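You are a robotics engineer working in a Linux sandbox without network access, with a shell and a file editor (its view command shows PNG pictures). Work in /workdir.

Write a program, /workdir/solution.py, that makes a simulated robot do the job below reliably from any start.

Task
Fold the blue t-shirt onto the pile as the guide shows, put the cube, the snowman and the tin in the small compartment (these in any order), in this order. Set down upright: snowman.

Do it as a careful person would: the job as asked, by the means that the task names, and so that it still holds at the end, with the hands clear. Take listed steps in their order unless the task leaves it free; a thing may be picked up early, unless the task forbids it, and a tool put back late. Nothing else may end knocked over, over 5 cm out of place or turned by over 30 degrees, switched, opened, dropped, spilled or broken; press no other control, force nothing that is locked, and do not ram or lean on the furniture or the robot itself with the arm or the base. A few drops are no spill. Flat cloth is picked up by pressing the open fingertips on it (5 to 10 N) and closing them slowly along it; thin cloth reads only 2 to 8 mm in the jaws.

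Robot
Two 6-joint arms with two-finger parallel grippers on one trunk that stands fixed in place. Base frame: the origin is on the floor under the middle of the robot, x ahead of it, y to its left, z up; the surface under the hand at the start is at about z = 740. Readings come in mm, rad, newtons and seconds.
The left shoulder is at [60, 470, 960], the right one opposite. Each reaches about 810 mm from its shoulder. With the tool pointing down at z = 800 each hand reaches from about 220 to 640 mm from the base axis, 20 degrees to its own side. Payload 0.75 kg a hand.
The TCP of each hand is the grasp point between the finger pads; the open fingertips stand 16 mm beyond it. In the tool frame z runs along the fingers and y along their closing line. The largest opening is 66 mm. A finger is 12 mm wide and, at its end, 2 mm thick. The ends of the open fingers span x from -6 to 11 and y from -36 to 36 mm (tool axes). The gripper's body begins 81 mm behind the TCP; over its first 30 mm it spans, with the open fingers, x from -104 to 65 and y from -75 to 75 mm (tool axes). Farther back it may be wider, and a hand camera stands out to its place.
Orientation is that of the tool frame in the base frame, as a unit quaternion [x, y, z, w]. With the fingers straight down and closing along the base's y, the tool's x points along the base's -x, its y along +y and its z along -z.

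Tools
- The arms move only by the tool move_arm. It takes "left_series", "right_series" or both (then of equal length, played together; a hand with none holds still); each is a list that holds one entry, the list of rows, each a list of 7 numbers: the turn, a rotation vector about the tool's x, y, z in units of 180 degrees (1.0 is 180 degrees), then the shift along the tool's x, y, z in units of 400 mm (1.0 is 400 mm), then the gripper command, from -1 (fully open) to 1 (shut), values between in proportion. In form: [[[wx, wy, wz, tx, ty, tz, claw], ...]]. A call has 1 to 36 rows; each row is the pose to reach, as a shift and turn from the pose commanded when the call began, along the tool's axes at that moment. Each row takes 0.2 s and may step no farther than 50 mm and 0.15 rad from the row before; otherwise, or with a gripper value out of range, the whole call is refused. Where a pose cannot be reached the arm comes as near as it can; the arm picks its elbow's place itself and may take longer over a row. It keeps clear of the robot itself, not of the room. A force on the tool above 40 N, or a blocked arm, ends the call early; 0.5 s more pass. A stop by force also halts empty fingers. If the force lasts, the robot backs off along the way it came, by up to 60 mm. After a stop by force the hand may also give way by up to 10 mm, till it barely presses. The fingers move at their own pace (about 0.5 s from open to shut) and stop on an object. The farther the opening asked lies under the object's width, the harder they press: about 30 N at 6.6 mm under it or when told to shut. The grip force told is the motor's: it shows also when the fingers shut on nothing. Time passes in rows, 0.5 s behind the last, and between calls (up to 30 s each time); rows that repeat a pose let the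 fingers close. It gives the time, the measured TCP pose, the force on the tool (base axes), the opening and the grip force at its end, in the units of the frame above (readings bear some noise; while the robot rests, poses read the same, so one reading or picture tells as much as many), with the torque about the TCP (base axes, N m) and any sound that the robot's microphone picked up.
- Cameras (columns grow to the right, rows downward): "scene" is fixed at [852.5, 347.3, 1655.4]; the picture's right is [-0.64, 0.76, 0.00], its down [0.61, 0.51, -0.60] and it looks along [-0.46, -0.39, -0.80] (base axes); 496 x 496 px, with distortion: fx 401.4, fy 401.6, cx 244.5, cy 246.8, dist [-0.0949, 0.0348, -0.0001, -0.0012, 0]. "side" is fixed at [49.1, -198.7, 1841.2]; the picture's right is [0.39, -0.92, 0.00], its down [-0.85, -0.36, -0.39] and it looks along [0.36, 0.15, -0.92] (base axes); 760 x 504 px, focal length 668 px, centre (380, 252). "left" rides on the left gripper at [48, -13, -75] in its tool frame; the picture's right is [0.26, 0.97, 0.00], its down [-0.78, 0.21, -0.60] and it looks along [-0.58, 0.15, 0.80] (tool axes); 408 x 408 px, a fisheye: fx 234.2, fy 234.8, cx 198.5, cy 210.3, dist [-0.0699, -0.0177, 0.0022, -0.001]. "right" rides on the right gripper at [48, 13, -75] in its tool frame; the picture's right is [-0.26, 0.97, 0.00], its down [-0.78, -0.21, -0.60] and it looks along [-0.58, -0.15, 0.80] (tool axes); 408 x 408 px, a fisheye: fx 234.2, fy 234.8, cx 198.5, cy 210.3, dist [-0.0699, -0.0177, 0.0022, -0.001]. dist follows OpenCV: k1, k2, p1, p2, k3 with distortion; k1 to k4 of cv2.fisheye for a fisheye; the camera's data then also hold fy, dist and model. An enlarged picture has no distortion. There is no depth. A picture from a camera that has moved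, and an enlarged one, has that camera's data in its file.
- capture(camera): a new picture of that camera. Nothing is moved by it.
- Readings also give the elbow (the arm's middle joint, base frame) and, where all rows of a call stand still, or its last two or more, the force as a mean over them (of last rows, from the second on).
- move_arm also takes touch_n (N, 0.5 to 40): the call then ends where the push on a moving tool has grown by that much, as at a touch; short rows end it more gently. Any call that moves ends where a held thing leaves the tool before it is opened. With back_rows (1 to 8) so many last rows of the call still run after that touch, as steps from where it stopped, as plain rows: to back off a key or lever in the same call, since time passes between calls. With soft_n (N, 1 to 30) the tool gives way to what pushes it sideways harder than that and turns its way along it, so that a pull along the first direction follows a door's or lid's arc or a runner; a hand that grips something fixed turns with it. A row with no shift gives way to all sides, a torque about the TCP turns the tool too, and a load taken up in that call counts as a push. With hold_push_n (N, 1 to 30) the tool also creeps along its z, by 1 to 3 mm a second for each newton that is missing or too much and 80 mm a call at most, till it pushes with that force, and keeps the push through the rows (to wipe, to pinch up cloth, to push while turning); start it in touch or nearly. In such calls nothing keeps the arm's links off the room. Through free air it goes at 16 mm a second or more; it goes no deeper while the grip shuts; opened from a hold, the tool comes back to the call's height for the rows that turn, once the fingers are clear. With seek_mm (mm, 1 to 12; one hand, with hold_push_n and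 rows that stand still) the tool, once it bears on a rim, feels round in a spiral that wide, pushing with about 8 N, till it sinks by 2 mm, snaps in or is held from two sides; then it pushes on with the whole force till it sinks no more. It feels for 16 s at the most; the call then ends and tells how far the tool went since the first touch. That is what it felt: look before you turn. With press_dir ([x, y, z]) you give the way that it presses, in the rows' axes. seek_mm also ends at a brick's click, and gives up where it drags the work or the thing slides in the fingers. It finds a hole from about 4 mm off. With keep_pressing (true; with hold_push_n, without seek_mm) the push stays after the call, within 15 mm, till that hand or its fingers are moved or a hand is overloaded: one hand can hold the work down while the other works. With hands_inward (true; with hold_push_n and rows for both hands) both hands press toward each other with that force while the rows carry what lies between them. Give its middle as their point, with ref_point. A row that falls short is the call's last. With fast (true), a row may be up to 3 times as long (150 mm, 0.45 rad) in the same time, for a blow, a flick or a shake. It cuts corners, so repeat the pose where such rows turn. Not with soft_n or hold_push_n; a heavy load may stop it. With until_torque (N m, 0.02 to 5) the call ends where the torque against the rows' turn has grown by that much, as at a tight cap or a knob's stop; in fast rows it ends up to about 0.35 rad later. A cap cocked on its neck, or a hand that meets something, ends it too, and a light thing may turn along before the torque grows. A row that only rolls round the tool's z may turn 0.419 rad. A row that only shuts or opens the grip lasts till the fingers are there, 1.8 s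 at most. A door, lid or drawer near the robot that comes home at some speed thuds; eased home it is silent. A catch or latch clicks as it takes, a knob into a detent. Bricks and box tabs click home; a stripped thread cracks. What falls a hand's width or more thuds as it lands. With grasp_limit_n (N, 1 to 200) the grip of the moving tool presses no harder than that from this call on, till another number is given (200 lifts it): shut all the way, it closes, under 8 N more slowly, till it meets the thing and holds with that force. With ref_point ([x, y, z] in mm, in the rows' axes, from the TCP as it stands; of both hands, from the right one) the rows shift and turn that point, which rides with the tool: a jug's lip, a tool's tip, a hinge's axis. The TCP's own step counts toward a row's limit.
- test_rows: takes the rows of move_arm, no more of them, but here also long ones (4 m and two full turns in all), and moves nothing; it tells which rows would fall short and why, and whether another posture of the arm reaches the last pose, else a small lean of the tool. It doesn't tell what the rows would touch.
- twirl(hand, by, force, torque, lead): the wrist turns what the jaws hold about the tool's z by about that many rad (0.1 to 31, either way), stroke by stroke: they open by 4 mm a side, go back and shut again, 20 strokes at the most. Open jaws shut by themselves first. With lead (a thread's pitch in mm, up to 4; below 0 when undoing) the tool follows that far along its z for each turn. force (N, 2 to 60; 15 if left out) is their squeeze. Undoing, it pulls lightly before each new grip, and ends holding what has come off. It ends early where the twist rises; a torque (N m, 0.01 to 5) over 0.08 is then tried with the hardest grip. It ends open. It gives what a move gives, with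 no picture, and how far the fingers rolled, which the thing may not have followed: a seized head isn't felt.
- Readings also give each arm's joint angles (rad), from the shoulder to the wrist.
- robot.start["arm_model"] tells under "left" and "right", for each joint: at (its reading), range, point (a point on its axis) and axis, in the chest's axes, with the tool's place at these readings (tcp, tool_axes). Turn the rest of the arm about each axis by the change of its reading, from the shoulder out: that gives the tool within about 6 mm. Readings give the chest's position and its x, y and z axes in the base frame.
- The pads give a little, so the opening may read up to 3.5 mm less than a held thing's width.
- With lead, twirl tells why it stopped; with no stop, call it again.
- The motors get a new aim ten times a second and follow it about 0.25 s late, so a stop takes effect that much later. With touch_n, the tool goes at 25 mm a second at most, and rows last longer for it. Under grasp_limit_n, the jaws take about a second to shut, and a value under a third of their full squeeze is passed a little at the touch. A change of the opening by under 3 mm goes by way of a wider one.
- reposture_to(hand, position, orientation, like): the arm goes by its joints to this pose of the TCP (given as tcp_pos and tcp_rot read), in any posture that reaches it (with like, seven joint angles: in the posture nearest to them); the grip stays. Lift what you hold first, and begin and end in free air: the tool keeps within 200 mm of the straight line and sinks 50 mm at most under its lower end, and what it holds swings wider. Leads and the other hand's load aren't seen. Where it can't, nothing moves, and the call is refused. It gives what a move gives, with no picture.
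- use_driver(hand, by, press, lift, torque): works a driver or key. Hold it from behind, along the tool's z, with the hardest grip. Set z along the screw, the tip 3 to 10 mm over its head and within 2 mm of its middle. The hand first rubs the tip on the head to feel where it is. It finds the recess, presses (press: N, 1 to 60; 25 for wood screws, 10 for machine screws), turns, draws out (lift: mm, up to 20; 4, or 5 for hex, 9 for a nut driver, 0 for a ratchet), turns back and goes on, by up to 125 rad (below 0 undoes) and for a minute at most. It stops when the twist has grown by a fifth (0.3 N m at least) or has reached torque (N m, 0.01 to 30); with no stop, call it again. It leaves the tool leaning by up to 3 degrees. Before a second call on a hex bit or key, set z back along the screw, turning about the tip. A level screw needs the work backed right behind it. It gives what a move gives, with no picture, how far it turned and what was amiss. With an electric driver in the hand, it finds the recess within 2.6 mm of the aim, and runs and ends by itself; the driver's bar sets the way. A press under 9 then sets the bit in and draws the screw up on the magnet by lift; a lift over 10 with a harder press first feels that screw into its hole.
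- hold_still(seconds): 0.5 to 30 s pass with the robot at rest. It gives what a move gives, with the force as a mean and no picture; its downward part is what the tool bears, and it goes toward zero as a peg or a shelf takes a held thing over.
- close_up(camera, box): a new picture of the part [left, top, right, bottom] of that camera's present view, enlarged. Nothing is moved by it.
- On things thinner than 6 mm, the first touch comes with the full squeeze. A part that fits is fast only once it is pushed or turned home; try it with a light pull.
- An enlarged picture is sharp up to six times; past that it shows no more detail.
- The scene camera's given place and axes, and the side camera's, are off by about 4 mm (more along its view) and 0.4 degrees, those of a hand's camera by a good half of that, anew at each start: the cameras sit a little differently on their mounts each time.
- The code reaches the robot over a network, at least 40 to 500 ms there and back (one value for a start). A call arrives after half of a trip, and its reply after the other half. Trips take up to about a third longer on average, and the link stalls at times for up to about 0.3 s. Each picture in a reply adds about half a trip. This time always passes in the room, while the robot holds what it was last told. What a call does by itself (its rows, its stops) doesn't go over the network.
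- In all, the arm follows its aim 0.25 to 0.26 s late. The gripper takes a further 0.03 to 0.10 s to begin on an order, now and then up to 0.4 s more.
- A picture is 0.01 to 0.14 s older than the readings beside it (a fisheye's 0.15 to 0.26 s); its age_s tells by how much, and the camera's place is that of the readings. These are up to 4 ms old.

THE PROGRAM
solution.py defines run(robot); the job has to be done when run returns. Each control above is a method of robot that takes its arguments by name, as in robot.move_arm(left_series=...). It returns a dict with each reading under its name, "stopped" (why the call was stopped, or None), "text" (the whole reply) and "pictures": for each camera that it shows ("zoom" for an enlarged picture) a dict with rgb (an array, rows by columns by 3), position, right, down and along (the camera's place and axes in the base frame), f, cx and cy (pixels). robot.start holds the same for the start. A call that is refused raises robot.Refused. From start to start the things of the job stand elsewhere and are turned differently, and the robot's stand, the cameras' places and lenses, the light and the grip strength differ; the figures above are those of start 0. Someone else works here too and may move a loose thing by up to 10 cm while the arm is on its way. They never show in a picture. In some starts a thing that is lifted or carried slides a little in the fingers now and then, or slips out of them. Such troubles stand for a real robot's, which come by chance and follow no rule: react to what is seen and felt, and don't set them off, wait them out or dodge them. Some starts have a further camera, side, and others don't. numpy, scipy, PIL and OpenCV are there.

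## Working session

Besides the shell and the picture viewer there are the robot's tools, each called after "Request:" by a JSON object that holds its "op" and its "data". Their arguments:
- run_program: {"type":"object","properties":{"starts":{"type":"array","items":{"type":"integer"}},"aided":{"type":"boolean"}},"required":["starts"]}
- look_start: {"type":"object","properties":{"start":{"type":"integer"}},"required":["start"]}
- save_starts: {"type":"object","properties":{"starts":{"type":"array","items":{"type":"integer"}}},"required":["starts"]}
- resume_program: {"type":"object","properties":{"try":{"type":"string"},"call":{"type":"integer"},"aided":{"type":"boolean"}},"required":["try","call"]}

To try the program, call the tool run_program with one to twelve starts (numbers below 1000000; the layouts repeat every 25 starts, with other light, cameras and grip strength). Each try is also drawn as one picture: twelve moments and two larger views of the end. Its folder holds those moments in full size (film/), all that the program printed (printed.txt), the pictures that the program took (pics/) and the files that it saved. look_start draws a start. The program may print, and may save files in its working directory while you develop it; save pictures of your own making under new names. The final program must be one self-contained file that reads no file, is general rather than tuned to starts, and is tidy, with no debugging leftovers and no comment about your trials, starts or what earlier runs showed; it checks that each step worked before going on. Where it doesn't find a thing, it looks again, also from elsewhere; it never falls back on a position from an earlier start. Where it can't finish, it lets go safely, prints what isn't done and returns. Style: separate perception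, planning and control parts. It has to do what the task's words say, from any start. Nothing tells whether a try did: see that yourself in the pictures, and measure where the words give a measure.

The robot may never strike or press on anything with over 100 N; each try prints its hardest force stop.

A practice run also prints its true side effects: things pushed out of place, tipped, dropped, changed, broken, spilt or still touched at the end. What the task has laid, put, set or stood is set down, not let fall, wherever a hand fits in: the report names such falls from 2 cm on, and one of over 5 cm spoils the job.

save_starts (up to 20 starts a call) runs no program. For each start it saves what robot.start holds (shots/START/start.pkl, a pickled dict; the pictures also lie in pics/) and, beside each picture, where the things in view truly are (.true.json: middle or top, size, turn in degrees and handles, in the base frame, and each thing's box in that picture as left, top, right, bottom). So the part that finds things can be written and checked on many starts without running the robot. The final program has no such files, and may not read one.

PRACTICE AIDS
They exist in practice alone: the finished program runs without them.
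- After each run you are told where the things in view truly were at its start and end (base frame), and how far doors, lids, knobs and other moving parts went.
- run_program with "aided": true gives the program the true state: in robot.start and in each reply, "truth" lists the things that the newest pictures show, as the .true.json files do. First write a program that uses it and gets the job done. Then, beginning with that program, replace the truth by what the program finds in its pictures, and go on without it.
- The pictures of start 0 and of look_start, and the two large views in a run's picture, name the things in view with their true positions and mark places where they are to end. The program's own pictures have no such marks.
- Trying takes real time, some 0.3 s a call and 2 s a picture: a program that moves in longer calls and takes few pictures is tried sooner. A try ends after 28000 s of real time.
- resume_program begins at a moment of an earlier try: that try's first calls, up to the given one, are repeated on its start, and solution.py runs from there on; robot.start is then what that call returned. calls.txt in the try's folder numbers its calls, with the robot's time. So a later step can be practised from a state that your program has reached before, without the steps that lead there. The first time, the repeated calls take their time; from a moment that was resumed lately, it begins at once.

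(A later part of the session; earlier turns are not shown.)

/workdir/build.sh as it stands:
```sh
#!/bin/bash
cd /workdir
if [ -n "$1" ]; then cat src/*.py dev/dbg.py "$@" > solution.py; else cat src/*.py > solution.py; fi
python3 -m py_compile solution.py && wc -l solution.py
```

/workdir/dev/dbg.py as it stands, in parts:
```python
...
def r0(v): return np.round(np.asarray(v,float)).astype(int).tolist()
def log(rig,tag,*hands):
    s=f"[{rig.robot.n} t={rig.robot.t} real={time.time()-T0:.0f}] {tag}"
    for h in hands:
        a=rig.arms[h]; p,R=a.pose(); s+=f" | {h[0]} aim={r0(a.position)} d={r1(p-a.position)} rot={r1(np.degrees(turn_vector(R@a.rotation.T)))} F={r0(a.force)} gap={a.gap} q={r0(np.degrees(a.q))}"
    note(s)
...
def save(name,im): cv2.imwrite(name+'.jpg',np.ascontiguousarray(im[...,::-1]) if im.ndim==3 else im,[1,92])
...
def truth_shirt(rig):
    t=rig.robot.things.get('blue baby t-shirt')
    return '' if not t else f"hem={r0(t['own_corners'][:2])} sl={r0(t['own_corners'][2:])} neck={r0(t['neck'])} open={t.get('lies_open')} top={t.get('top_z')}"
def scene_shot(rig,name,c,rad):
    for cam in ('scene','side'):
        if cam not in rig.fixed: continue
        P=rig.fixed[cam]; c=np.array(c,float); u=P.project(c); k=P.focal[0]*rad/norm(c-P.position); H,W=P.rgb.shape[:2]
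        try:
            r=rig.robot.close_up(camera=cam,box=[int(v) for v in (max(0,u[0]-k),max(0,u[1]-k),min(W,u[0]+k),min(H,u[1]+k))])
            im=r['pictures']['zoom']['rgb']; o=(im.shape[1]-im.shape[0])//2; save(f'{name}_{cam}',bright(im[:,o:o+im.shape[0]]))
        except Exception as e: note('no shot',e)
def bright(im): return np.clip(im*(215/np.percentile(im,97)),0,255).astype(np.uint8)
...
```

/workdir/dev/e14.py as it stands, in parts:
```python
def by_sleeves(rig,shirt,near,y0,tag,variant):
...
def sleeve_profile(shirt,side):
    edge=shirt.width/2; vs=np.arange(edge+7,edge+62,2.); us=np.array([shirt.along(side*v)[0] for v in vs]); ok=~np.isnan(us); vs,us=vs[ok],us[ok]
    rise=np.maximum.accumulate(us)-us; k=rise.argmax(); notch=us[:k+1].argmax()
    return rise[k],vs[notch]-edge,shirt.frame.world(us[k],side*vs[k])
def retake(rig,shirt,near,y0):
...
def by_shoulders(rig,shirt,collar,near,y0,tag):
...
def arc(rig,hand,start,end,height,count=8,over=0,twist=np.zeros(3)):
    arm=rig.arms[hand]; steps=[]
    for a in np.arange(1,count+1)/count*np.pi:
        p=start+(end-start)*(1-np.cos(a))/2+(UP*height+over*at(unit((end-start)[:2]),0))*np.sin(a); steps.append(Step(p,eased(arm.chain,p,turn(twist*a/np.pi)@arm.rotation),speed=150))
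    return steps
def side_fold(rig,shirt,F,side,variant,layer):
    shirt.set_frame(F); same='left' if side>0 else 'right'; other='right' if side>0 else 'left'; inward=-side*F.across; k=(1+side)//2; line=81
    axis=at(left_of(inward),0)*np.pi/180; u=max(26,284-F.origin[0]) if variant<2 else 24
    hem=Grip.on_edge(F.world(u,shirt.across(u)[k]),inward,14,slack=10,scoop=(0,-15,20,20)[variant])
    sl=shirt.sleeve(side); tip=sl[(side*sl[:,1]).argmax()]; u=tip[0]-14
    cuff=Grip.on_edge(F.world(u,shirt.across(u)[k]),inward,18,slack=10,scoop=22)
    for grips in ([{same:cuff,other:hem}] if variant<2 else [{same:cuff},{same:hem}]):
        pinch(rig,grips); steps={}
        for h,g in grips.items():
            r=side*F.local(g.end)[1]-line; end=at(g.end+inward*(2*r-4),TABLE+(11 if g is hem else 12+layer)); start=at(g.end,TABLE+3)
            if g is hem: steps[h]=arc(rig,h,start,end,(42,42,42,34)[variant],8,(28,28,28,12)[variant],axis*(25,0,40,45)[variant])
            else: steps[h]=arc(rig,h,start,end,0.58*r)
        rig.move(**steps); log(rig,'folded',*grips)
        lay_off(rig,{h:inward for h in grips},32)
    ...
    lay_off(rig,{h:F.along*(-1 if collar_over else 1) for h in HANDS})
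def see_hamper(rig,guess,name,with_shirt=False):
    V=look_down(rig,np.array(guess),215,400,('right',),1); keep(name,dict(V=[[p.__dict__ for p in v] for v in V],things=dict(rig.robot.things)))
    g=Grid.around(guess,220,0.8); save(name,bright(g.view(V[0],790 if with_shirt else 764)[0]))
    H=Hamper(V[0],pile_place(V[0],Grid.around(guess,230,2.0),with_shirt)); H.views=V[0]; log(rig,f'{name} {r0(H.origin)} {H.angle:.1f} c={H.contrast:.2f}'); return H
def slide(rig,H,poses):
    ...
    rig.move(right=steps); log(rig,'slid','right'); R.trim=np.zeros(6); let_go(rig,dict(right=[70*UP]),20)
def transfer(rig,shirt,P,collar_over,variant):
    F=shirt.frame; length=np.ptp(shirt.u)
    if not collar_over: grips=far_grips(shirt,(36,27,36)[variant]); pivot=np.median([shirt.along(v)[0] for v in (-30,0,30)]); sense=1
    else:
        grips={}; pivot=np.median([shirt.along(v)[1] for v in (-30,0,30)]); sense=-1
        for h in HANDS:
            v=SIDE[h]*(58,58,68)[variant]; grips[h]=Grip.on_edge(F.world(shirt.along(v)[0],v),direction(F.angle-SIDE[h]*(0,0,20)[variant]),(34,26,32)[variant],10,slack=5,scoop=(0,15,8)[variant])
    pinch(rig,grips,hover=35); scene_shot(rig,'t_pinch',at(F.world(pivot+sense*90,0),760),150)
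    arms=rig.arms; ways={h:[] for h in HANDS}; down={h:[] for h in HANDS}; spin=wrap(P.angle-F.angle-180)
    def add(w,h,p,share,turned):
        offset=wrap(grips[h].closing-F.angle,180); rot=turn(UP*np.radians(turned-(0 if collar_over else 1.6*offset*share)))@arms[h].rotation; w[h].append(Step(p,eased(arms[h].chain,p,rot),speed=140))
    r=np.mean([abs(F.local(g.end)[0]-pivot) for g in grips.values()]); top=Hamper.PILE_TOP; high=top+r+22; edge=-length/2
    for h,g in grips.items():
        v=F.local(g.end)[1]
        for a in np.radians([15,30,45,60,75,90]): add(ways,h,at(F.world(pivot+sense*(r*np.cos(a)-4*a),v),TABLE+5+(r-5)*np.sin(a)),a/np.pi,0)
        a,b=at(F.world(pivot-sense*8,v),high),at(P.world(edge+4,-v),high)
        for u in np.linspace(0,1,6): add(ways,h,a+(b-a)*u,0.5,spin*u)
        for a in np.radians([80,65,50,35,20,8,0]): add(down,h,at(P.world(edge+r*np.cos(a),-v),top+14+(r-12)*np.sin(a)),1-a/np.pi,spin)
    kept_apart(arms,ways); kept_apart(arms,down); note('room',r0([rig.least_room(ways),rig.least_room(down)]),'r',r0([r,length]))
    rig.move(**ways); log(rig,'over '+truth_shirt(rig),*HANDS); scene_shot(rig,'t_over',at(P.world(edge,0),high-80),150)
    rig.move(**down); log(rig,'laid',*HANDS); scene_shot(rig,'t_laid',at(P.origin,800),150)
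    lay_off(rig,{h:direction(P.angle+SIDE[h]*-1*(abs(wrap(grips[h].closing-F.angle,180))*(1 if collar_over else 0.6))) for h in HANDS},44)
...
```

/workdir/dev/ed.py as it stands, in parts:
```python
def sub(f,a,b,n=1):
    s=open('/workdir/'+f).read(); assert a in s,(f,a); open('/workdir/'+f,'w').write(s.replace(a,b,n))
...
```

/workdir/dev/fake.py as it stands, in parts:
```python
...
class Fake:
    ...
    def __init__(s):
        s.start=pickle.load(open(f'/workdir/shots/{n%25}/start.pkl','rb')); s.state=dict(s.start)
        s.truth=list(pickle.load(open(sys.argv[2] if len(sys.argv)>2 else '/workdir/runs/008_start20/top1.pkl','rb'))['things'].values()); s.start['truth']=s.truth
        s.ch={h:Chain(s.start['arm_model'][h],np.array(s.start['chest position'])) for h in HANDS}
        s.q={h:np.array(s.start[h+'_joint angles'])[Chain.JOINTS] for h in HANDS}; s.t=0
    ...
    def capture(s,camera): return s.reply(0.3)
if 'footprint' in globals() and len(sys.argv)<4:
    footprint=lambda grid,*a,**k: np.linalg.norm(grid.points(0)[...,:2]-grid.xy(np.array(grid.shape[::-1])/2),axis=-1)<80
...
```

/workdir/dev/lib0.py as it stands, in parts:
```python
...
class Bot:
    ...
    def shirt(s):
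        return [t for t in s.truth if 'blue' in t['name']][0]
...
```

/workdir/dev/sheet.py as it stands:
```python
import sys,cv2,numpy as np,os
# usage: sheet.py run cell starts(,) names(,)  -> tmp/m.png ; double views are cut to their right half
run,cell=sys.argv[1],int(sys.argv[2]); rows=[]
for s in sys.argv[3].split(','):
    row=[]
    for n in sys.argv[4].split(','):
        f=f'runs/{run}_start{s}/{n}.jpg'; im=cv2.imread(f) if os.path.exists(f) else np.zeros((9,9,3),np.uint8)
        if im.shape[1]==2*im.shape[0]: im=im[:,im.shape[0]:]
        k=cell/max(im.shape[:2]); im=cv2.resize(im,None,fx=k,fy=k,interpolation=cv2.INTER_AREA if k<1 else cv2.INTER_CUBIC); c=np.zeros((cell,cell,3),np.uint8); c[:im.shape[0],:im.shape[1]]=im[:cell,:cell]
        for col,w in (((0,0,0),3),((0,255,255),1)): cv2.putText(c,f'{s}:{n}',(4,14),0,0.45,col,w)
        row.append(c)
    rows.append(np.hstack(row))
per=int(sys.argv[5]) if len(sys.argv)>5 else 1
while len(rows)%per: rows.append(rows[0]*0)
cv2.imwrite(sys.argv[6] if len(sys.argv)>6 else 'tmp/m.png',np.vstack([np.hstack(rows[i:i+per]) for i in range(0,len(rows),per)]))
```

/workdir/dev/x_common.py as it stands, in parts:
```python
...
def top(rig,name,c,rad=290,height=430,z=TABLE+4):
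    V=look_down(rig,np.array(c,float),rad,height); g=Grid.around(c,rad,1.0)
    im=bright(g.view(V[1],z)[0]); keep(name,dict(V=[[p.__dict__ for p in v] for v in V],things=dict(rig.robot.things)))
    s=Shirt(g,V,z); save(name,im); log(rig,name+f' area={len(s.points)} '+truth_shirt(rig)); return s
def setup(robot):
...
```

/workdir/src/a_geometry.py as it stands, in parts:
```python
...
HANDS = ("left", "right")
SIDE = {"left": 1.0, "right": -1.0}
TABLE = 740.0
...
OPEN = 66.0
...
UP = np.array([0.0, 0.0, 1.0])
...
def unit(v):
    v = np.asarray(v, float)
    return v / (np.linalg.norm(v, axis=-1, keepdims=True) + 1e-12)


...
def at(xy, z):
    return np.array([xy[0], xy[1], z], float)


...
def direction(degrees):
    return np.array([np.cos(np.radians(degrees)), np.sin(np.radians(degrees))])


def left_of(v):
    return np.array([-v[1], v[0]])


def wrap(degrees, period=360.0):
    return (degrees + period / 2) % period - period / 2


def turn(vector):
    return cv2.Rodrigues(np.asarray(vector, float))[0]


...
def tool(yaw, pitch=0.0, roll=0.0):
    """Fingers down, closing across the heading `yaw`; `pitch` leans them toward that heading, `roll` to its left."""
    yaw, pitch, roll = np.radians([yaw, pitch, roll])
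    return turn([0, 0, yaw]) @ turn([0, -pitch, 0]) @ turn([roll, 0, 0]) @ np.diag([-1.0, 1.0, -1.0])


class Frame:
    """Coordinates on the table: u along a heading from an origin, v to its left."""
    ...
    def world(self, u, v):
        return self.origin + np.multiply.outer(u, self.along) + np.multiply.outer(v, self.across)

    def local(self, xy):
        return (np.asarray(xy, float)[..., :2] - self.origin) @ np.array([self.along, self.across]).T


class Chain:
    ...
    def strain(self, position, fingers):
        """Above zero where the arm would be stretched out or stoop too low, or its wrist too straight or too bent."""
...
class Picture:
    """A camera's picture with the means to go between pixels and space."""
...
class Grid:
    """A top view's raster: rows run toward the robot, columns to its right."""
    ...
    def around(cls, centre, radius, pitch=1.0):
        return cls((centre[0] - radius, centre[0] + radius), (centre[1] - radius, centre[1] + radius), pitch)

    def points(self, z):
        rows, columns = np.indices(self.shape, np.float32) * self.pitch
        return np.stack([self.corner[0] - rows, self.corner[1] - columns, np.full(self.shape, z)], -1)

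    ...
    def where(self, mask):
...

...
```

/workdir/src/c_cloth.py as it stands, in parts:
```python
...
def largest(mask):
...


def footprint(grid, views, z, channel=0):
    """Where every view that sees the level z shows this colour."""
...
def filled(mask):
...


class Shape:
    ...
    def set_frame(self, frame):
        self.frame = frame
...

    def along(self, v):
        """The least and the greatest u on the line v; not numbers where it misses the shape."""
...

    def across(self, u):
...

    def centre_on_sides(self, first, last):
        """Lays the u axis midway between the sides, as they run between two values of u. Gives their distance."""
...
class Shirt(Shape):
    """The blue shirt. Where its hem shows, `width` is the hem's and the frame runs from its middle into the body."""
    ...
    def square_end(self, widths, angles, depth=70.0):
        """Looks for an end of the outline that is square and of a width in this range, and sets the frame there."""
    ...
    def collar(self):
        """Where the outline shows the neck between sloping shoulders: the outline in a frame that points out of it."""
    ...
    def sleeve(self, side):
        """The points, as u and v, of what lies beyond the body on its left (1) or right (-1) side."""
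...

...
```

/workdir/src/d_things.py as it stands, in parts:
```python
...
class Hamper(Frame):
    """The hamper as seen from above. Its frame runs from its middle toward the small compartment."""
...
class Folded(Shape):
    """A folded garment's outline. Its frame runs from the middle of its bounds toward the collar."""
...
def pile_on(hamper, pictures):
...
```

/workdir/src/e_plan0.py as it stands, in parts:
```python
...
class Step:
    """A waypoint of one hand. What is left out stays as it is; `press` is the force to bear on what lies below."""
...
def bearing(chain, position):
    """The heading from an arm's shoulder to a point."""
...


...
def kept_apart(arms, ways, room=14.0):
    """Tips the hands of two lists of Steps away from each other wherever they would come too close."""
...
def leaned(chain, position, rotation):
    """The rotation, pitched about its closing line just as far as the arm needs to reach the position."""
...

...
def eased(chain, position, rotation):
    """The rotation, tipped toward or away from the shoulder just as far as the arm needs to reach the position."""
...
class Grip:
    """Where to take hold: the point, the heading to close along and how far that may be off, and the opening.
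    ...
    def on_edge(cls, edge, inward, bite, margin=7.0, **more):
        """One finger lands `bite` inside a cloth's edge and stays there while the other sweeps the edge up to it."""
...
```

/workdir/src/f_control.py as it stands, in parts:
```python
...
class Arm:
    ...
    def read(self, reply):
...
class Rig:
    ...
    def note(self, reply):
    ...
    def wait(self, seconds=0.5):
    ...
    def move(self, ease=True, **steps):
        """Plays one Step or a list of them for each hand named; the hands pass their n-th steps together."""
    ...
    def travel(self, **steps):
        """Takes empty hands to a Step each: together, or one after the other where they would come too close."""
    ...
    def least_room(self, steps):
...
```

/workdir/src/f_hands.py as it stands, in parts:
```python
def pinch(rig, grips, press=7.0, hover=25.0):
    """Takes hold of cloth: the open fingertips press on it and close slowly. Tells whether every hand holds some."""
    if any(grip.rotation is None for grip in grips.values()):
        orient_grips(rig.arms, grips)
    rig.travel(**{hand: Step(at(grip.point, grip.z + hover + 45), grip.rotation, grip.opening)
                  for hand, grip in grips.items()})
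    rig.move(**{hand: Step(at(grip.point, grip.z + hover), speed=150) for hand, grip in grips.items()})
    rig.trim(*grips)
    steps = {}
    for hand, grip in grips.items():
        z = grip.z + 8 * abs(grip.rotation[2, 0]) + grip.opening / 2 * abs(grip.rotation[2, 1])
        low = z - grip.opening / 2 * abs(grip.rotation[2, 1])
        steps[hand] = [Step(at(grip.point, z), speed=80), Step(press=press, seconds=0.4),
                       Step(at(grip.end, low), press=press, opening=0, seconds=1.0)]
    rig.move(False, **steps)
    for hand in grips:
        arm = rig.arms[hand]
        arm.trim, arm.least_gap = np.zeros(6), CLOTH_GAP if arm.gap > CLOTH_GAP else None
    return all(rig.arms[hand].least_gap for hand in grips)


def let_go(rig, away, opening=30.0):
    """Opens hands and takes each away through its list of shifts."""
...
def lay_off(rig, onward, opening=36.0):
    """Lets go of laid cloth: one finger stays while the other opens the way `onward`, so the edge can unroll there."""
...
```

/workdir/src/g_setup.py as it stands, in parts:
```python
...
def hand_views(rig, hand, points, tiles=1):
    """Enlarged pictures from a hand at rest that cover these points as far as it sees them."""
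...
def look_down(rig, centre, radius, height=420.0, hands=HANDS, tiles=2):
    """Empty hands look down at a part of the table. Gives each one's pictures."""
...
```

```bash
cd /workdir; ls runs/014_start28 | head -80; python3 dev/sheet.py 014 380 28,20 flat,side1,side2,half,t_pinch_scene,t_end_scene 1; cat runs/014_start28/log.txt | cut -c1-260
```

```text
calls.txt
film
film.png
flat.jpg
half.jpg
half.pkl
ham0.jpg
ham0.pkl
ham1.jpg
ham1.pkl
ham2.jpg
ham2.pkl
ham3.jpg
ham3.pkl
ham4.jpg
ham4.pkl
length_scene.jpg
length_side.jpg
log.txt
pics
printed.txt
side1.jpg
side1.pkl
side2.jpg
side2.pkl
solution.py
t_end_scene.jpg
t_end_side.jpg
t_laid_scene.jpg
t_laid_side.jpg
t_over_scene.jpg
t_over_side.jpg
t_pinch_scene.jpg
t_pinch_side.jpg
top0.jpg
top0.pkl
top1.jpg
top1.pkl
top2.jpg
top2.pkl
edge 236.0
variants 0 3 1 0
[16 t=8.8 real=21] top0 area=25548 hem=[[361, -9, 741], [392, -15, 742]] sl=[[343, 1, 743], [432, -88, 741]] neck=[414, 36, 742] open=0.28 top=795.0
hem False False False False
[20 t=25.6 real=105] pinch True yaw81/lean0 | r aim=[428, -146, 742] d=[4.3, -1.9, 3.8] rot=[0.2, -0.3, 0.2] F=[-2, -2, 13] gap=8.1 q=[42, 47, 76, -2, 59, -39]
[27 t=48.5 real=321] pinch True yaw-83/lean0 | l aim=[383, -4, 742] d=[-4.3, -1.9, 2.4] rot=[-0.2, -0.0, -0.7] F=[2, -2, 14] gap=6.8 q=[56, 56, 58, 1, 65, -23]
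[34 t=56.3 real=386] stretch 367
[42 t=65.1 real=436] top1 area=63450 hem=[[496, -137, 751], [521, 109, 751]] sl=[[295, 211, 752], [344, -179, 743]] neck=[394, 26, 746] open=0.68 top=766.0
hem [517, -26, 177, 251, 228] [2812, 2838] False False
profile [[0, 7], [4, 35]]
[46 t=75.7 real=466] pinch True yaw68/lean0 yaw-74/lean0 | r aim=[355, -155, 742] d=[5.2, -1.7, 5.5] rot=[0.7, -0.5, -1.0] F=[5, 4, 2] gap=2.2 q=[47, 37, 95, -2, 49, -20] | l aim=[340, 117, 742] d=[3.6, 1.0, 3.6] rot=[-0.2, -0.3, 0.9] F=[4, -4, 3] gap=2.0 q=[5
[52 t=82.9 real=515] stretch 311
[60 t=91.8 real=556] top2 area=92555 hem=[[267, -116, 748], [258, 134, 742]] sl=[[497, 232, 745], [533, -169, 747]] neck=[583, 37, 742] open=0.98 top=759.0
hem [257, 4, 1, 257, 338] [4654, 4127] False True
[63 t=99.0 real=571] pinch True yaw1/lean22 | l aim=[479, 189, 742] d=[5.4, 3.7, 2.7] rot=[0.0, -0.5, 0.8] F=[-5, 4, 9] gap=1.8 q=[24, 40, 95, 32, 38, 6]
[64 t=102.3 real=604] folded | l aim=[483, -6, 752] d=[2.4, -0.3, 0.7] rot=[-0.4, -0.2, 0.7] F=[-7, 6, 1] gap=1.5 q=[42, 58, 55, 21, 51, 39]
[68 t=110.5 real=624] pinch False yaw1/lean20 | l aim=[278, 120, 742] d=[0.7, 8.7, 0.3] rot=[1.0, 0.6, 0.8] F=[-9, 20, 25] gap=0.0 q=[51, 25, 124, 40, 17, 21]
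[69 t=112.9 real=632] folded | l aim=[280, 55, 751] d=[1.7, 1.5, 1.9] rot=[0.3, -0.0, 0.5] F=[-2, 8, 2] gap=0.0 q=[66, 53, 66, -8, 83, 75]
[76 t=118.7 real=651] side1 area=74196 hem=[[267, -116, 748], [259, 104, 762]] sl=[[504, -1, 762], [533, -170, 747]] neck=[583, 37, 742] open=0.79 top=767.0
[79 t=126.3 real=670] pinch True yaw1/lean22 | r aim=[513, -171, 742] d=[5.3, -4.3, 4.7] rot=[-0.1, -0.4, -0.6] F=[-7, -5, 8] gap=1.8 q=[27, 51, 71, 24, 53, 11]
[80 t=129.5 real=694] folded | r aim=[509, 23, 757] d=[4.6, 3.5, 12.9] rot=[0.8, -0.9, -0.1] F=[1, 1, 1] gap=1.8 q=[43, 70, 30, 20, 57, 32]
[84 t=137.6 real=715] pinch False yaw1/lean20 | r aim=[283, -106, 742] d=[1.2, -6.2, 3.9] rot=[-0.4, 0.6, -0.1] F=[-8, -18, 21] gap=0.0 q=[52, 31, 112, 30, 28, 23]
[85 t=140.0 real=724] folded | r aim=[282, -51, 751] d=[0.7, -1.5, 2.8] rot=[-0.3, -0.4, -0.2] F=[-4, -9, 2] gap=0.0 q=[67, 62, 48, -13, 96, 68]
[92 t=145.7 real=745] side2 area=54139 hem=[[259, -30, 748], [261, 108, 762]] sl=[[503, -5, 753], [525, 53, 761]] neck=[583, 38, 742] open=0.59 top=768.0
sides [[-75, 95], [-76, 91], [-79, 89], [-79, 88], [-78, 84], [-75, 83], [-78, 83], [-78, 85]]
[96 t=156.6 real=780] pinch True yaw-55/lean20 yaw60/lean30 | l aim=[564, 77, 745] d=[2.5, 4.1, 5.1] rot=[-0.0, 0.0, 1.0] F=[8, -5, 5] gap=3.1 q=[34, 56, 59, 10, 45, -20] | r aim=[565, -55, 746] d=[6.2, -4.7, 6.1] rot=[0.2, -0.1, -1.0] F=[10, 6, 2] gap=2.0 q=[
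[97 t=161.0 real=828] length | l aim=[285, 78, 760] d=[0.6, -0.2, 0.9] rot=[-0.2, 0.1, 0.3] F=[1, -1, 3] gap=2.9 q=[52, 29, 112, 33, 29, -75] | r aim=[282, -54, 760] d=[-0.2, 1.7, 2.2] rot=[0.2, -0.0, 0.1] F=[-3, -3, 3] gap=1.8 q=[52, 36, 101, 46, 39, -97]
[107 t=169.2 real=860] half area=26868 hem=[[259, -41, 751], [259, 111, 755]] sl=[[336, 6, 758], [346, 14, 745]] neck=[270, 35, 746] open=0.32 top=785.0
size [-1, 164, -99, 93]
[111 t=175.7 real=866] ham0 [443, -389] 3.5 c=0.18
[114 t=184.3 real=875] rim | r aim=[513, -385, 751] d=[-1.1, -0.4, -1.1] rot=[-0.1, 0.1, 0.0] F=[-3, 0, 4] gap=2.4 q=[13, 41, 88, -1, 54, 99]
[115 t=191.0 real=889] slid | r aim=[335, -389, 752] d=[-2.4, 0.4, -0.4] rot=[0.0, 0.2, 0.0] F=[2, 2, -5] gap=2.4 q=[20, 19, 131, -1, 32, -71]
[119 t=197.2 real=898] ham1 [408, -393] 179.3 c=0.16
[122 t=204.8 real=908] rim | r aim=[338, -392, 751] d=[-2.7, 0.2, -0.8] rot=[-0.0, 0.4, 0.3] F=[-3, -1, 11] gap=2.4 q=[19, 20, 131, -1, 32, -72]
[123 t=208.2 real=916] slid | r aim=[295, -218, 752] d=[3.0, 1.0, -0.5] rot=[-0.1, 0.3, -0.9] F=[-3, -4, 0] gap=2.4 q=[48, 27, 116, -2, 40, -42]
[127 t=213.8 real=924] ham2 [373, -222] 179.0 c=0.15
pile [-45, -10, 1, 163, 157]
[131 t=223.3 real=959] pinch True yaw-89/lean25 yaw96/lean30 | l aim=[292, 67, 745] d=[-5.3, -5.2, 5.8] rot=[-0.4, 0.2, -0.5] F=[-6, 3, 12] gap=8.1 q=[54, 30, 115, 48, 18, -73] | r aim=[293, -49, 746] d=[-5.0, 7.7, 8.5] rot=[0.9, -0.6, 0.6] F=[-6, -5, 14] gap=
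room [15, 44] r [119, 162]
[134 t=229.8 real=1050] over hem=[[492, -249, 935], [492, -117, 925]] sl=[[496, -204, 840], [480, -214, 844]] neck=[472, -187, 920] open=0.14 top=943.0 | l aim=[493, -155, 925] d=[1.5, 0.6, 2.6] rot=[-0.2, -0.2, 0.3] F=[-5, 5, 2] gap=4.4 q=[50, 52, 53, 54, 21,
[137 t=232.8 real=1096] laid | l aim=[378, -155, 798] d=[3.4, -3.3, 7.3] rot=[-1.0, -0.3, 0.6] F=[-4, 8, 3] gap=4.4 q=[59, 57, 52, 22, 36, -40] | r aim=[378, -271, 798] d=[-1.2, 0.4, 0.9] rot=[0.2, 0.4, -0.2] F=[-2, -2, 8] gap=3.1 q=[19, 22, 119, 46, 45, -114]
[144 t=243.0 real=1130] ham3 [375, -217] 177.7 c=0.16
blue [-10, 7, -1, 165, 188]
{'name': 'blue baby t-shirt', 'centre': [438.0, -203.0, 796.0], 'corners': [[354.0, -117.0, 787.0], [354.0, -293.0, 794.0], [500.0, -290.0, 799.0], [509.0, -115.0, 799.0]], 'top_z': 823.0, 'own_corners': [[356.0, -261.0, 803.0], [362.0, -117.0, 803.0], [448.0,
[149 t=250.9 real=1152] rim | r aim=[305, -214, 751] d=[-3.7, -0.7, -1.3] rot=[-0.1, 0.3, 0.6] F=[0, -1, 4] gap=2.4 q=[48, 27, 116, -2, 40, -41]
[151 t=260.2 real=1201] slid | r aim=[513, -385, 752] d=[0.7, 2.3, 2.9] rot=[0.1, -0.2, 0.1] F=[-8, -2, 2] gap=2.4 q=[14, 41, 87, -1, 55, 99]
[155 t=266.8 real=1210] ham4 [448, -399] 3.1 c=0.17
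```

View /workdir/start0/pics/000_scene.png

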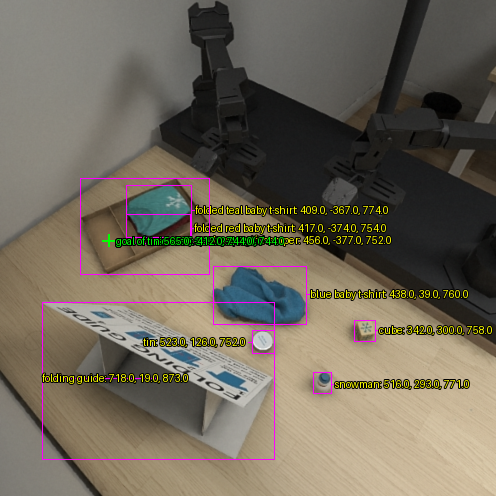

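View /workdir/tmp/m.png

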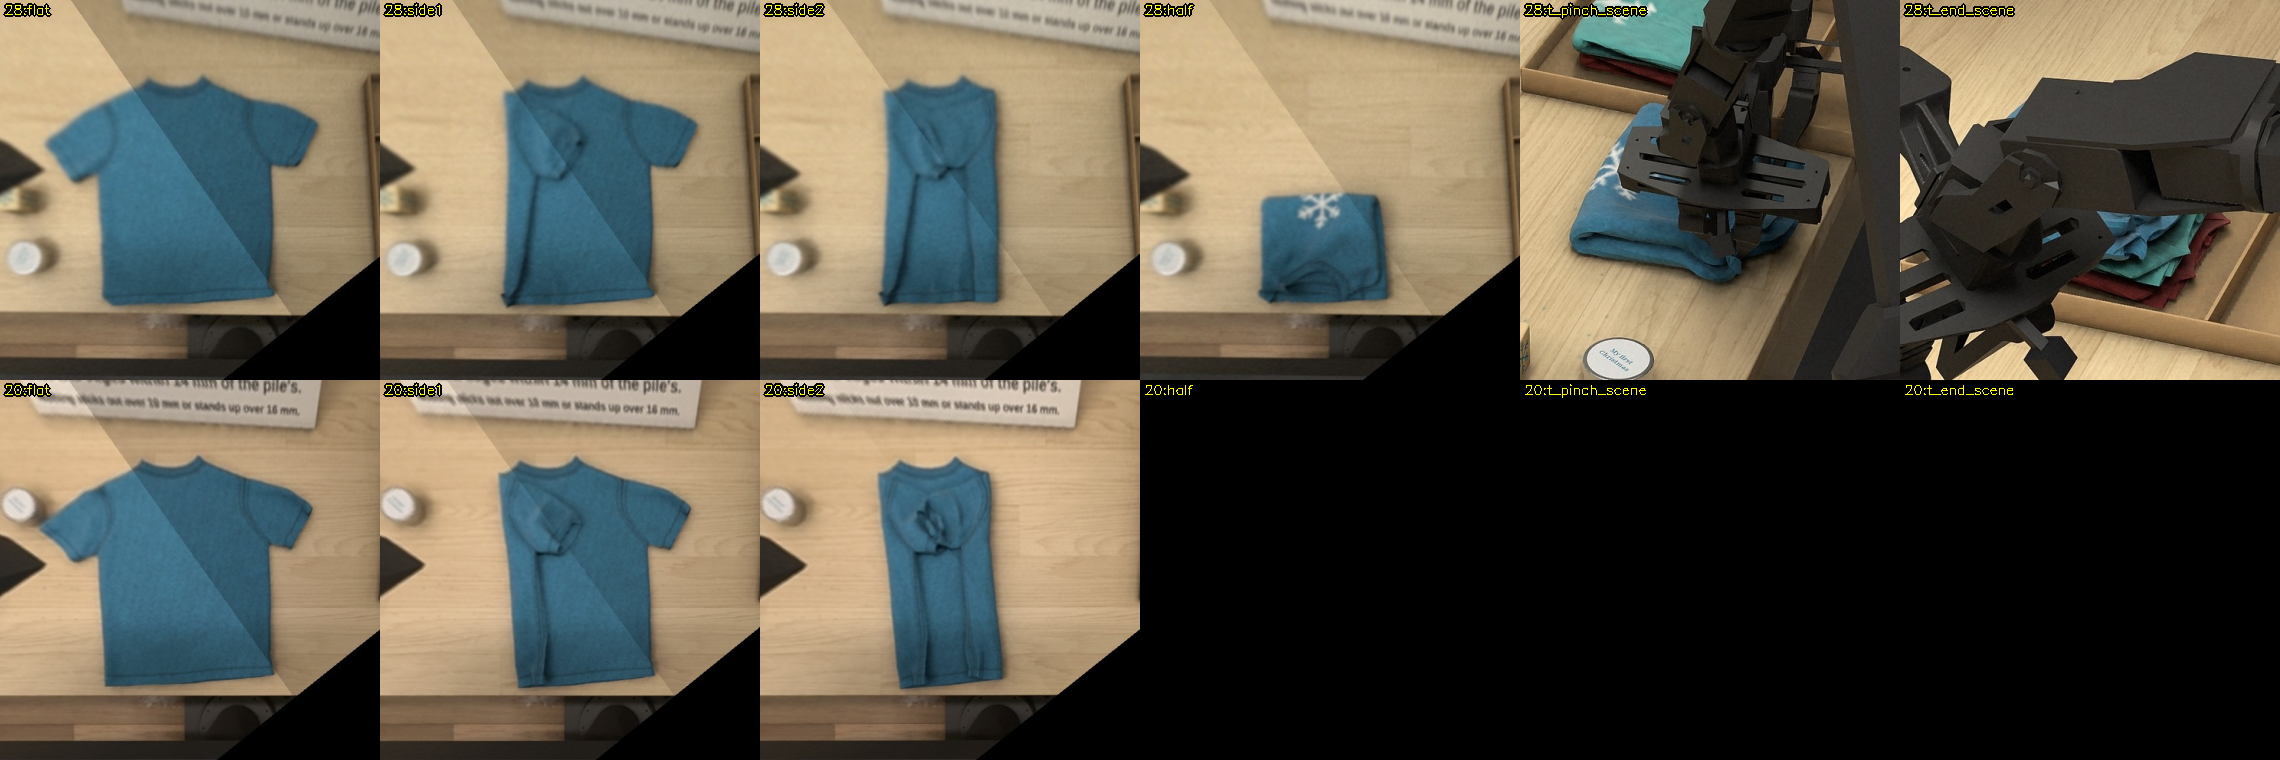

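```bash
cd /workdir; cat dev/ed.py; python3 - <<'E'
s=open('dev/e14.py').read()
head=s[:s.index('def side_fold')]
ham=s[s.index('def see_hamper'):s.index('def transfer')]
open('dev/u15.py','w').write(head+ham)
s=open('src/f_hands.py').read()
s=s.replace("""Step(at(grip.end, low), press=press, opening=0, seconds=1.0)]""","""Step(at(grip.end + 4 * unit(grip.end - grip.point), low), press=press, opening=0, seconds=1.0)]""")
open('src/f_hands.py','w').write(s)
E
cat > dev/e15.py <<'E'
def firm(rig,grips,**k):
    if pinch(rig,grips,**k): return True
    again={h:g for h,g in grips.items() if not rig.arms[h].least_gap}; let_go(rig,{h:[45*UP] for h in again},30)
    for g in again.values(): d=direction(g.closing); g.point=g.point+5*d; g.end=g.end+9*d; g.opening+=8
    return pinch(rig,again,**k)
def side_fold(rig,shirt,F,side,variant,layer):
    shirt.set_frame(F); same='left' if side>0 else 'right'; other='right' if side>0 else 'left'; inward=-side*F.across; k=(1+side)//2; line=80
    axis=at(left_of(inward),0)*np.pi/180; u=max(45,292-F.origin[0])
    hem=Grip.on_edge(F.world(u,shirt.across(u)[k]),inward,16,slack=10,scoop=-15)
    sl=shirt.sleeve(side); tip=sl[(side*sl[:,1]).argmax()]; u=tip[0]-16
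    cuff=Grip.on_edge(F.world(u,shirt.across(u)[k]),inward,22,slack=10,scoop=22)
    grips={same:cuff,other:hem} if variant==0 else {same:cuff}
    firm(rig,grips); steps={}
    for h,g in grips.items():
        r=side*F.local(g.end)[1]-line; end=at(g.end+inward*(2*r-(8 if g is hem else 4))+F.along*(22 if variant else 0),TABLE+(11 if g is hem else 12+layer)); start=at(g.end,TABLE+3)
        steps[h]=arc(rig,h,start,end,42,8,28) if g is hem else arc(rig,h,start,end,0.58*r)
    rig.move(**steps); log(rig,'folded',*grips)
    lay_off(rig,{h:inward for h in grips},32)
def slanted(arm,position,inward,scoop,yaw):
    return eased(arm.chain,position,turn(-np.radians(scoop)*at(direction(inward+90),0))@tool(yaw))
def draw_out(rig,outward,opening,back):
    steps={}
    for h,o in outward.items():
        arm=rig.arms[h]; arm.least_gap=None; rise=opening/2*abs(arm.rotation[2,1]); p=arm.position
        ps=[p+at(o*opening/2*0.8,rise),p+at(o*back,rise+6),p+at(o*(back+12),rise+60)]
        steps[h]=[Step(q,eased(arm.chain,q,arm.rotation),opening,speed=110,seconds=0.6) for q in ps]
    rig.move(**steps)
def side_grips(shirt,u,bite,scoop,yaw,phi=0):
    F=shirt.frame
    return {h:Grip.on_edge(F.world(u,shirt.across(u)[h=='left']),direction(F.angle-SIDE[h]*(90+phi)),bite,8,slack=0,scoop=scoop,yaw=F.angle+yaw) for h in HANDS}
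def length_fold(rig,shirt,variant):
    F=shirt.frame; ways={}; fold=(shirt.length-26)/2; arms=rig.arms; over=variant<2
    if variant==0: grips={h:Grip.on_edge(F.world(shirt.along(SIDE[h]*70)[1],SIDE[h]*70),direction(F.angle+180+SIDE[h]*30),18,slack=10) for h in HANDS}
    elif variant==1: grips=side_grips(shirt,min(shirt.along(v)[1] for v in (-68,68))-20,22,30,0,15)
    else: grips=side_grips(shirt,max(24,303-F.origin[0]),22,25,180)
    firm(rig,grips)
    for h,g in grips.items():
        u,v=F.local(g.end); target=2*fold-u; a,b=at(g.end,TABLE+3),at(F.world(target,v),TABLE+(18 if over else 24))
        if variant==0: ways[h]=arc(rig,h,a,b,95,12,0,UP*np.radians(-SIDE[h]*50)); continue
        ways[h]=[]
        for t in np.arange(1,15)/14:
            p=a+(b-a)*(1-np.cos(np.pi*t))/2+UP*90*np.sin(np.pi*t); yaw=-SIDE[h]*(15+130*t if over else 180*(1-t))
            ways[h].append(Step(p,slanted(arms[h],p,F.angle-SIDE[h]*(90+(15-20*t if over else 0)),(30-8*t if over else 25+10*t)+15*np.sin(np.pi*t),F.angle+yaw),speed=150))
    rig.move(**kept_apart(arms,ways)); log(rig,'length',*HANDS); scene_shot(rig,'length',[*F.world(100 if over else 230,0),760],170)
    if variant==0: lay_off(rig,{h:-F.along for h in HANDS})
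    else: draw_out(rig,{h:SIDE[h]*F.across for h in HANDS},32,30)
def low_view(rig,hand,name,c,z):
    arm=rig.arms[hand]; toward=bearing(arm.chain,c)
    for back in range(200,330,10):
        eye=at(np.array(c[:2])-back*direction(toward),z+135); rot=tool(toward,np.degrees(np.arctan2(back,135))-14); p=eye-rot@(48,0,-91)
        if arm.chain.strain(p,rot[:,2])<0: break
    else: eye=at(np.array(c[:2])-190*direction(toward),z+150); rot=eased(arm.chain,eye,tool(toward,22)); p=eye-rot@(48,0,-91); rot=eased(arm.chain,p,rot)
    rig.travel(**{hand:Step(p,rot,OPEN)}); rig.wait(); ring=np.array([at(c[:2]+115*direction(a),z) for a in range(0,360,20)])
    save(name,bright(hand_views(rig,hand,ring)[0].rgb))
def transfer(rig,shirt,P,variant):
    F=shirt.frame; arms=rig.arms; top=Hamper.PILE_TOP; flip=variant==2; sense=1 if flip else -1
    pivot=np.median([shirt.along(v)[not flip] for v in (-30,0,30)]); corner=np.mean([shirt.along(v)[int(flip)] for v in (-64,64)])
    u=corner-sense*(62 if variant==1 else 26); bite,scoop=(38,34) if variant==1 else (28,30)
    grips=side_grips(shirt,u,bite,scoop,0); note('u',r0([pivot,corner,u]))
    firm(rig,grips,hover=40); scene_shot(rig,'t_pinch',at(F.world(pivot+sense*90,0),760),150)
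    r=abs(u-pivot); spin=wrap(P.angle-F.angle-180); edge=-80; ways={h:[] for h in HANDS}; down={h:[] for h in HANDS}
    steep=(75,45,90)[variant]; high=top+r*np.sin(np.radians(steep))+(22,40,22)[variant]
    for h,g in grips.items():
        v=F.local(g.end)[1]
        def add(w,p,a,turned):
            yaw=-SIDE[h]*a if flip else SIDE[h]*a*(0.8,0.4)[variant]
            w[h].append(Step(p,slanted(arms[h],p,F.angle+turned-SIDE[h]*90,scoop+18*np.sin(np.radians(a)),F.angle+turned+yaw),speed=140))
        for a in np.linspace(0,steep,8)[1:]: add(ways,at(F.world(pivot+sense*r*np.cos(np.radians(a)),v),TABLE+5+(r-2)*np.sin(np.radians(a))),a,0)
        c=r*np.cos(np.radians(steep)); a,b=at(F.world(pivot+sense*c,v),high),at(P.world(edge+(8,25,4)[variant],-v),high)
        for t in np.linspace(0,1,6): add(ways,a+(b-a)*t,steep,spin*t)
        for a in np.linspace(min(steep,80),0,8):
            share=a/steep; add(down,at(P.world(edge+r*np.cos(np.radians(a))-(18,45,0)[variant]*share**2,-v),top+8+(r-6)*np.sin(np.radians(a))),180-a if flip else a,spin)
    kept_apart(arms,ways); kept_apart(arms,down); note('room',r0([rig.least_room(ways),rig.least_room(down)]),'r',r0(r))
    rig.move(**ways); log(rig,'over '+truth_shirt(rig),*HANDS); scene_shot(rig,'t_over',at(P.world(edge,0),high-80),150)
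    rig.move(**down); log(rig,'laid',*HANDS); scene_shot(rig,'t_laid',at(P.origin,800),150)
    draw_out(rig,{h:-SIDE[h]*P.across for h in HANDS},46,bite+8)
def pat(rig,P):
    R=rig.arms['right']; steps=[]
    for u,v,yaw in ((-62,-35,0),(-62,35,0),(-25,-62,90),(40,-62,90),(40,62,90),(-25,62,90)):
        p=P.world(u,v); rot=leaned(R.chain,at(p,800),tool(P.angle-180+yaw))
        steps+=[Step(at(p,845),rot,56),Step(at(p,788),speed=110),Step(seconds=0.3),Step(at(p,845),speed=200)]
    rig.travel(right=steps[0]); rig.move(right=steps[1:])
def measure(rig,H,P,name):
    H=see_hamper(rig,H.origin+(40,0),name,True); g=Grid.around(P.frame.origin,140)
    B=Folded(g.where(filled(largest(footprint(g,[H.views],794)))),P.frame.angle); note('blue',r0([*P.frame.local(B.frame.origin),B.frame.angle-P.frame.angle,B.length,B.width])); note(rig.robot.things['blue baby t-shirt'])
    low_view(rig,'left',name+'_low',P.frame.origin,795); rig.move(left=Step([330,380,1000],tool(-30,30)))
def main(robot):
    rig=setup(robot); near=max(rig.edge+22,272); y0=0; c=[near+170,y0]; n=rig.number//25%4*3+[3,20,22].index(rig.number%25)
    sides,fold,carry=[(0,0,0),(0,1,1),(0,2,2),(1,1,0),(0,2,2),(0,0,1),(0,2,2),(0,1,0),(1,0,1),(0,1,1),(0,0,0),(1,2,2)][n]; note('variants',sides,fold,carry)
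    for k in range(7):
        s=top(rig,f'top{k}',c); hem=len(s.points)>48000 and s.square_end((222,278),range(360)); collar=s.collar()
        sleeves=hem and [len(s.sleeve(i)) for i in (1,-1)]; note('hem',hem and r0([*s.frame.origin,s.frame.angle,s.width,s.length]),sleeves,s.print_shows,bool(collar))
        if hem and s.length>318 and min(sleeves)>(2600 if k<4 else 1000) and abs(wrap(s.frame.angle))<15: break
        if k==5: return
        try:
            if hem and abs(wrap(s.frame.angle))>140 and min(sleeves)>700:
                pr=[sleeve_profile(s,i)[:2] for i in (1,-1)]; note('profile',r0(pr))
                if any(a>2.5 and b<20 for a,b in pr): retake(rig,s,near,y0)
                else: by_shoulders(rig,s,None,near,y0,f'g{k}')
            elif collar and abs(wrap(collar.frame.angle))<50 and not(hem and s.length>318): by_shoulders(rig,s,collar,near,y0,f'g{k}')
            else: by_sleeves(rig,s,near,y0,f'g{k}',None)
        except Halted as e: note('HALT',e); let_go(rig,{h:[60*UP] for h in HANDS})
    F=s.frame; save('flat',cv2.imread(f'top{k}.jpg')[...,::-1])
    def attempt(f,*a):
        try: f(rig,*a)
        except Halted as e: note('HALT',e); let_go(rig,{h:[60*UP] for h in HANDS}); return False
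        return True
    for side,name in ((1,'side1'),(-1,'side2')):
        for k in range(2):
            attempt(side_fold,s,F,side,sides,5*(side<0)); s=top(rig,name,c); s.width=250; s.set_frame(F)
            if len(s.sleeve(side))<300: break
    note('sides',[r0(np.nan_to_num(s.across(u))) for u in range(15,310,40)])
    s.centre_on_sides(15,280); F=s.frame; s.length=s.u.max(); attempt(length_fold,s,fold); s=top(rig,'half',c,z=750); s.set_frame(F); note('size',r0([s.u.min(),s.u.max(),s.v.min(),s.v.max()]))
    rig.move(right=Step([330,-380,1000],tool(30,30))); low_view(rig,'left','half_low',s.points.mean(0),755)
    t=rig.robot.things['brown gift hamper']['centre']; rig.move(left=Step([330,380,1000],tool(-30,30)))
    H=see_hamper(rig,t[:2],'ham0'); edge=s.points[:,1].min(); a=wrap(H.angle); H.angle=a; y=min(H.origin[1],edge-215)
    slide(rig,H,[(405,y,a),(405,y,180),(372,y,180),(372,edge-145,180)]); H=see_hamper(rig,(372,edge-145),'ham2'); P=pile_on(H,H.views); note('pile',r0([*H.local(P.frame.origin),P.frame.angle-H.angle,P.length,P.width]))
    s.centre_on_sides(s.u.min()+25,s.u.max()-45); rig.travel(left=Step([400,200,950],tool(-40,20))); attempt(transfer,s,P.frame,carry)
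    rig.move(left=Step([330,380,1000],tool(-30,30))); measure(rig,H,P,'ham3'); attempt(pat,P.frame); measure(rig,H,P,'ham4')
E
cat > dev/fake2.py <<'E'
# dry run of the cloth steps on saved outlines
import sys; sys.argv=[sys.argv[0],'3']
src=open('/workdir/dev/fake.py').read().split("if 'footprint' in globals()")[0]; exec(src)
def load(f):
    d=pickle.load(open('/workdir/runs/'+f,'rb')); V=[[Picture.__new__(Picture) for p in v] for v in d['V']]
    for v,w in zip(V,d['V']):
        for p,q in zip(v,w): p.__dict__.update(q); p.wood=q.get('wood',np.array([.14,.23]))
    return Shirt(Grid((170,690),(-260,260)),V)
find_edge=lambda rig:250; bright=lambda im:im
rig=setup(Fake()); flat=load('013_start3/top2.pkl'); flat.square_end((222,278),range(360))
def view(): look_down(rig,np.array([430,0.]),290,430)
d=np.array([272,0])-flat.frame.origin; flat.points=flat.points+d; flat.set_frame(Frame(flat.frame.origin+d,flat.frame.angle))
for v in range(2):
    for side in (1,-1): note('variant',v,side); side_fold(rig,flat,flat.frame,side,v,0); view()
flat.points=flat.points[np.abs(flat.v)<82]; flat.set_frame(flat.frame)
for o in (0,1,2): note('length',o); length_fold(rig,flat,o); view()
flat.points=flat.points[flat.u>160]; flat.set_frame(flat.frame); rig.robot.things['blue baby t-shirt']={'own_corners':np.zeros((4,3)),'neck':[0,0]}
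P=Frame((420,-225),181)
for v in (2,0,1):
    if v==0: flat.points=flat.frame.world(320-flat.u,flat.v); flat.set_frame(flat.frame)
    view(); note('low'); rig.move(right=Step([330,-380,1000],tool(30,30))); low_view(rig,'left','x',flat.points.mean(0),755); note('transfer',v); transfer(rig,flat,P,v)
rig.move(left=Step([330,380,1000],tool(-30,30))); look_down(rig,np.array([412,-225]),215,400,('right',),1); note('low'); low_view(rig,'left','x',P.origin,795); rig.move(left=Step([330,380,1000],tool(-30,30))); note('pat'); pat(rig,P)
import re
for l in open('log.txt'):
    print(re.sub(r' d=.*?gap=\S+','',l.strip())[:220])
E
./build.sh dev/x_common.py dev/u15.py dev/e15.py && python3 dev/fake2.py
```

```text
def sub(f,a,b,n=1):
    s=open('/workdir/'+f).read(); assert a in s,(f,a); open('/workdir/'+f,'w').write(s.replace(a,b,n))
def between(f,a,b,new):
    s=open('/workdir/'+f).read(); i=s.index(a); j=s.index(b,i+1) if b else len(s); open('/workdir/'+f,'w').write(s[:i]+new+s[j:])
1497 solution.pyTraceback (most recent call last):
  File "/workdir/dev/fake2.py", line 16, in <module>
    for o in (0,1,2): note('length',o); length_fold(rig,flat,o); view()
                                        ~~~~~~~~~~~^^^^^^^^^^^^
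  File "<string>", line 1414, in length_fold
  File "<string>", line 1380, in firm
  File "<string>", line 1282, in g
  File "<string>", line 1102, in pinch
  File "<string>", line 791, in orient_grips
  File "<string>", line 773, in options
  File "<string>", line 39, in at
IndexError: index 1 is out of bounds for axis 0 with size 1
```

```bash
cd /workdir; sed -i "s/\[h=='left'\]/[int(h=='left')]/; s/\[not flip\]/[int(not flip)]/" dev/e15.py; ./build.sh dev/x_common.py dev/u15.py dev/e15.py && python3 dev/fake2.py
```

```text
1497 solution.py
edge 250
variant 0 1
[7 t=12.5 real=0] pinch True yaw1/lean22 yaw-1/lean21 | l aim=[497, 175, 742] q=[28, 42, 89, 29, 40, 12] | r aim=[316, 110, 744] q=[70, 57, 57, -13, 50, 78]
[8 t=15.6 real=0] folded | l aim=[499, -10, 752] q=[44, 57, 57, 24, 44, 35] | r aim=[316, 55, 751] q=[68, 47, 76, -16, 39, 79]
variant 0 -1
[20 t=32.2 real=1] pinch True yaw1/lean22 yaw3/lean21 | r aim=[518, -165, 742] q=[27, 48, 78, 25, 50, 9] | l aim=[318, -107, 744] q=[71, 55, 59, -11, 46, 85]
[21 t=35.1 real=1] folded | r aim=[516, 10, 752] q=[42, 59, 52, 24, 46, 24] | l aim=[318, -56, 751] q=[69, 46, 76, -14, 35, 86]
variant 1 1
[32 t=49.2 real=1] pinch True yaw1/lean22 | l aim=[497, 175, 742] q=[28, 42, 89, 29, 40, 12]
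[33 t=52.3 real=1] folded | l aim=[521, -10, 752] q=[42, 57, 58, 28, 38, 28]
variant 1 -1
[43 t=64.1 real=1] pinch True yaw1/lean22 | r aim=[518, -165, 742] q=[27, 48, 78, 25, 50, 9]
[44 t=67.2 real=1] folded | r aim=[538, 10, 752] q=[41, 59, 56, 32, 38, 14]
length 0
[55 t=81.5 real=1] pinch True yaw-59/lean30 yaw61/lean30 | l aim=[576, 63, 746] q=[36, 54, 65, 21, 34, -33] | r aim=[570, -57, 746] q=[36, 57, 60, 19, 40, -38]
[56 t=86.0 real=1] length | l aim=[271, 62, 758] q=[54, 30, 112, 56, 29, -99] | r aim=[280, -62, 758] q=[51, 32, 109, 51, 36, -104]
length 1
[68 t=98.0 real=1] pinch True yaw-10/lean33 yaw12/lean33 | l aim=[563, 61, 744] q=[33, 57, 64, 35, 39, 4] | r aim=[564, -55, 744] q=[33, 61, 56, 31, 47, 1]
[69 t=104.3 real=1] length | l aim=[287, 63, 758] q=[59, 28, 112, 29, 19, -106] | r aim=[288, -62, 758] q=[57, 30, 110, 27, 24, -114]
length 2
[83 t=127.3 real=1] pinch True yaw-179/lean25 yaw-179/lean25 | l aim=[302, 58, 742] q=[56, 33, 110, 43, 20, -157] | r aim=[304, -57, 742] q=[54, 34, 108, 40, 25, -164]
[84 t=133.6 real=2] length | l aim=[548, 64, 764] q=[31, 55, 62, 41, 48, 14] | r aim=[549, -59, 764] q=[31, 59, 54, 37, 56, 11]
low
transfer 2
u [160, 322, 296]
[106 t=154.8 real=2] pinch True yaw2/lean30 yaw-2/lean31 | l aim=[567, 55, 743] q=[34, 60, 55, 29, 46, 23] | r aim=[568, -48, 743] q=[35, 61, 54, 25, 46, 20]
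room [93, 92] r 135
[109 t=161.9 real=2] over hem=[[475, -39, 742], [406, 186, 742]] sl=[[271, 187, 743], [334, -157, 758]] neck=[395, 46, 746] open=0.56 top=778.0 | l aim=[495, -168, 941] q=[49, 57, 45, 88, 29, -107] | r aim=[497, -279, 94
!! right [342, -284, 804] 309 [16, 17, 130, 52, 41, -210] [0, 0, 0, 0, -1, -1]
[112 t=166.4 real=2] laid | l aim=[364, -170, 792] q=[62, 58, 50, 26, 33, -130] | r aim=[366, -281, 792] q=[16, 17, 130, 52, 41, -210]
!! right [354, -334, 886] 318 [7, 3, 128, 39, 54, -201] [0, -1, 0, -1, 1, 1]
!! right [353, -303, 913] 322 [13, -1, 127, 38, 52, -178] [3, -2, -1, -1, -1, 12]
low
transfer 0
u [160, -2, 24]
[129 t=190.5 real=2] pinch True yaw-1/lean30 yaw2/lean30 | l aim=[296, 52, 743] q=[53, 34, 110, 60, 24, 4] | r aim=[297, -51, 743] q=[52, 36, 108, 55, 29, 0]
room [82, 92] r 135
[132 t=197.4 real=2] over hem=[[475, -39, 742], [406, 186, 742]] sl=[[271, 187, 743], [334, -157, 758]] neck=[395, 46, 746] open=0.56 top=778.0 | l aim=[491, -168, 937] q=[49, 56, 46, 84, 29, 47] | r aim=[493, -279, 937]
[135 t=201.7 real=2] laid | l aim=[364, -170, 792] q=[62, 58, 50, 26, 33, 50] | r aim=[366, -281, 792] q=[16, 17, 130, 52, 41, -30]
low
transfer 1
u [160, -2, 60]
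[151 t=220.3 real=2] pinch True yaw-1/lean34 yaw2/lean34 | l aim=[332, 42, 743] q=[49, 38, 105, 64, 27, -3] | r aim=[333, -41, 743] q=[48, 39, 102, 59, 33, -7]
room [70, 78] r 99
[154 t=225.8 real=2] over hem=[[475, -39, 742], [406, 186, 742]] sl=[[271, 187, 743], [334, -157, 758]] neck=[395, 46, 746] open=0.56 top=778.0 | l aim=[474, -179, 894] q=[51, 59, 47, 88, 27, 1] | r aim=[476, -270, 894] 
[157 t=228.9 real=2] laid | l aim=[400, -180, 792] q=[59, 60, 58, 70, 17, 2] | r aim=[402, -271, 792] q=[14, 23, 122, 54, 45, -33]
low
pat
```

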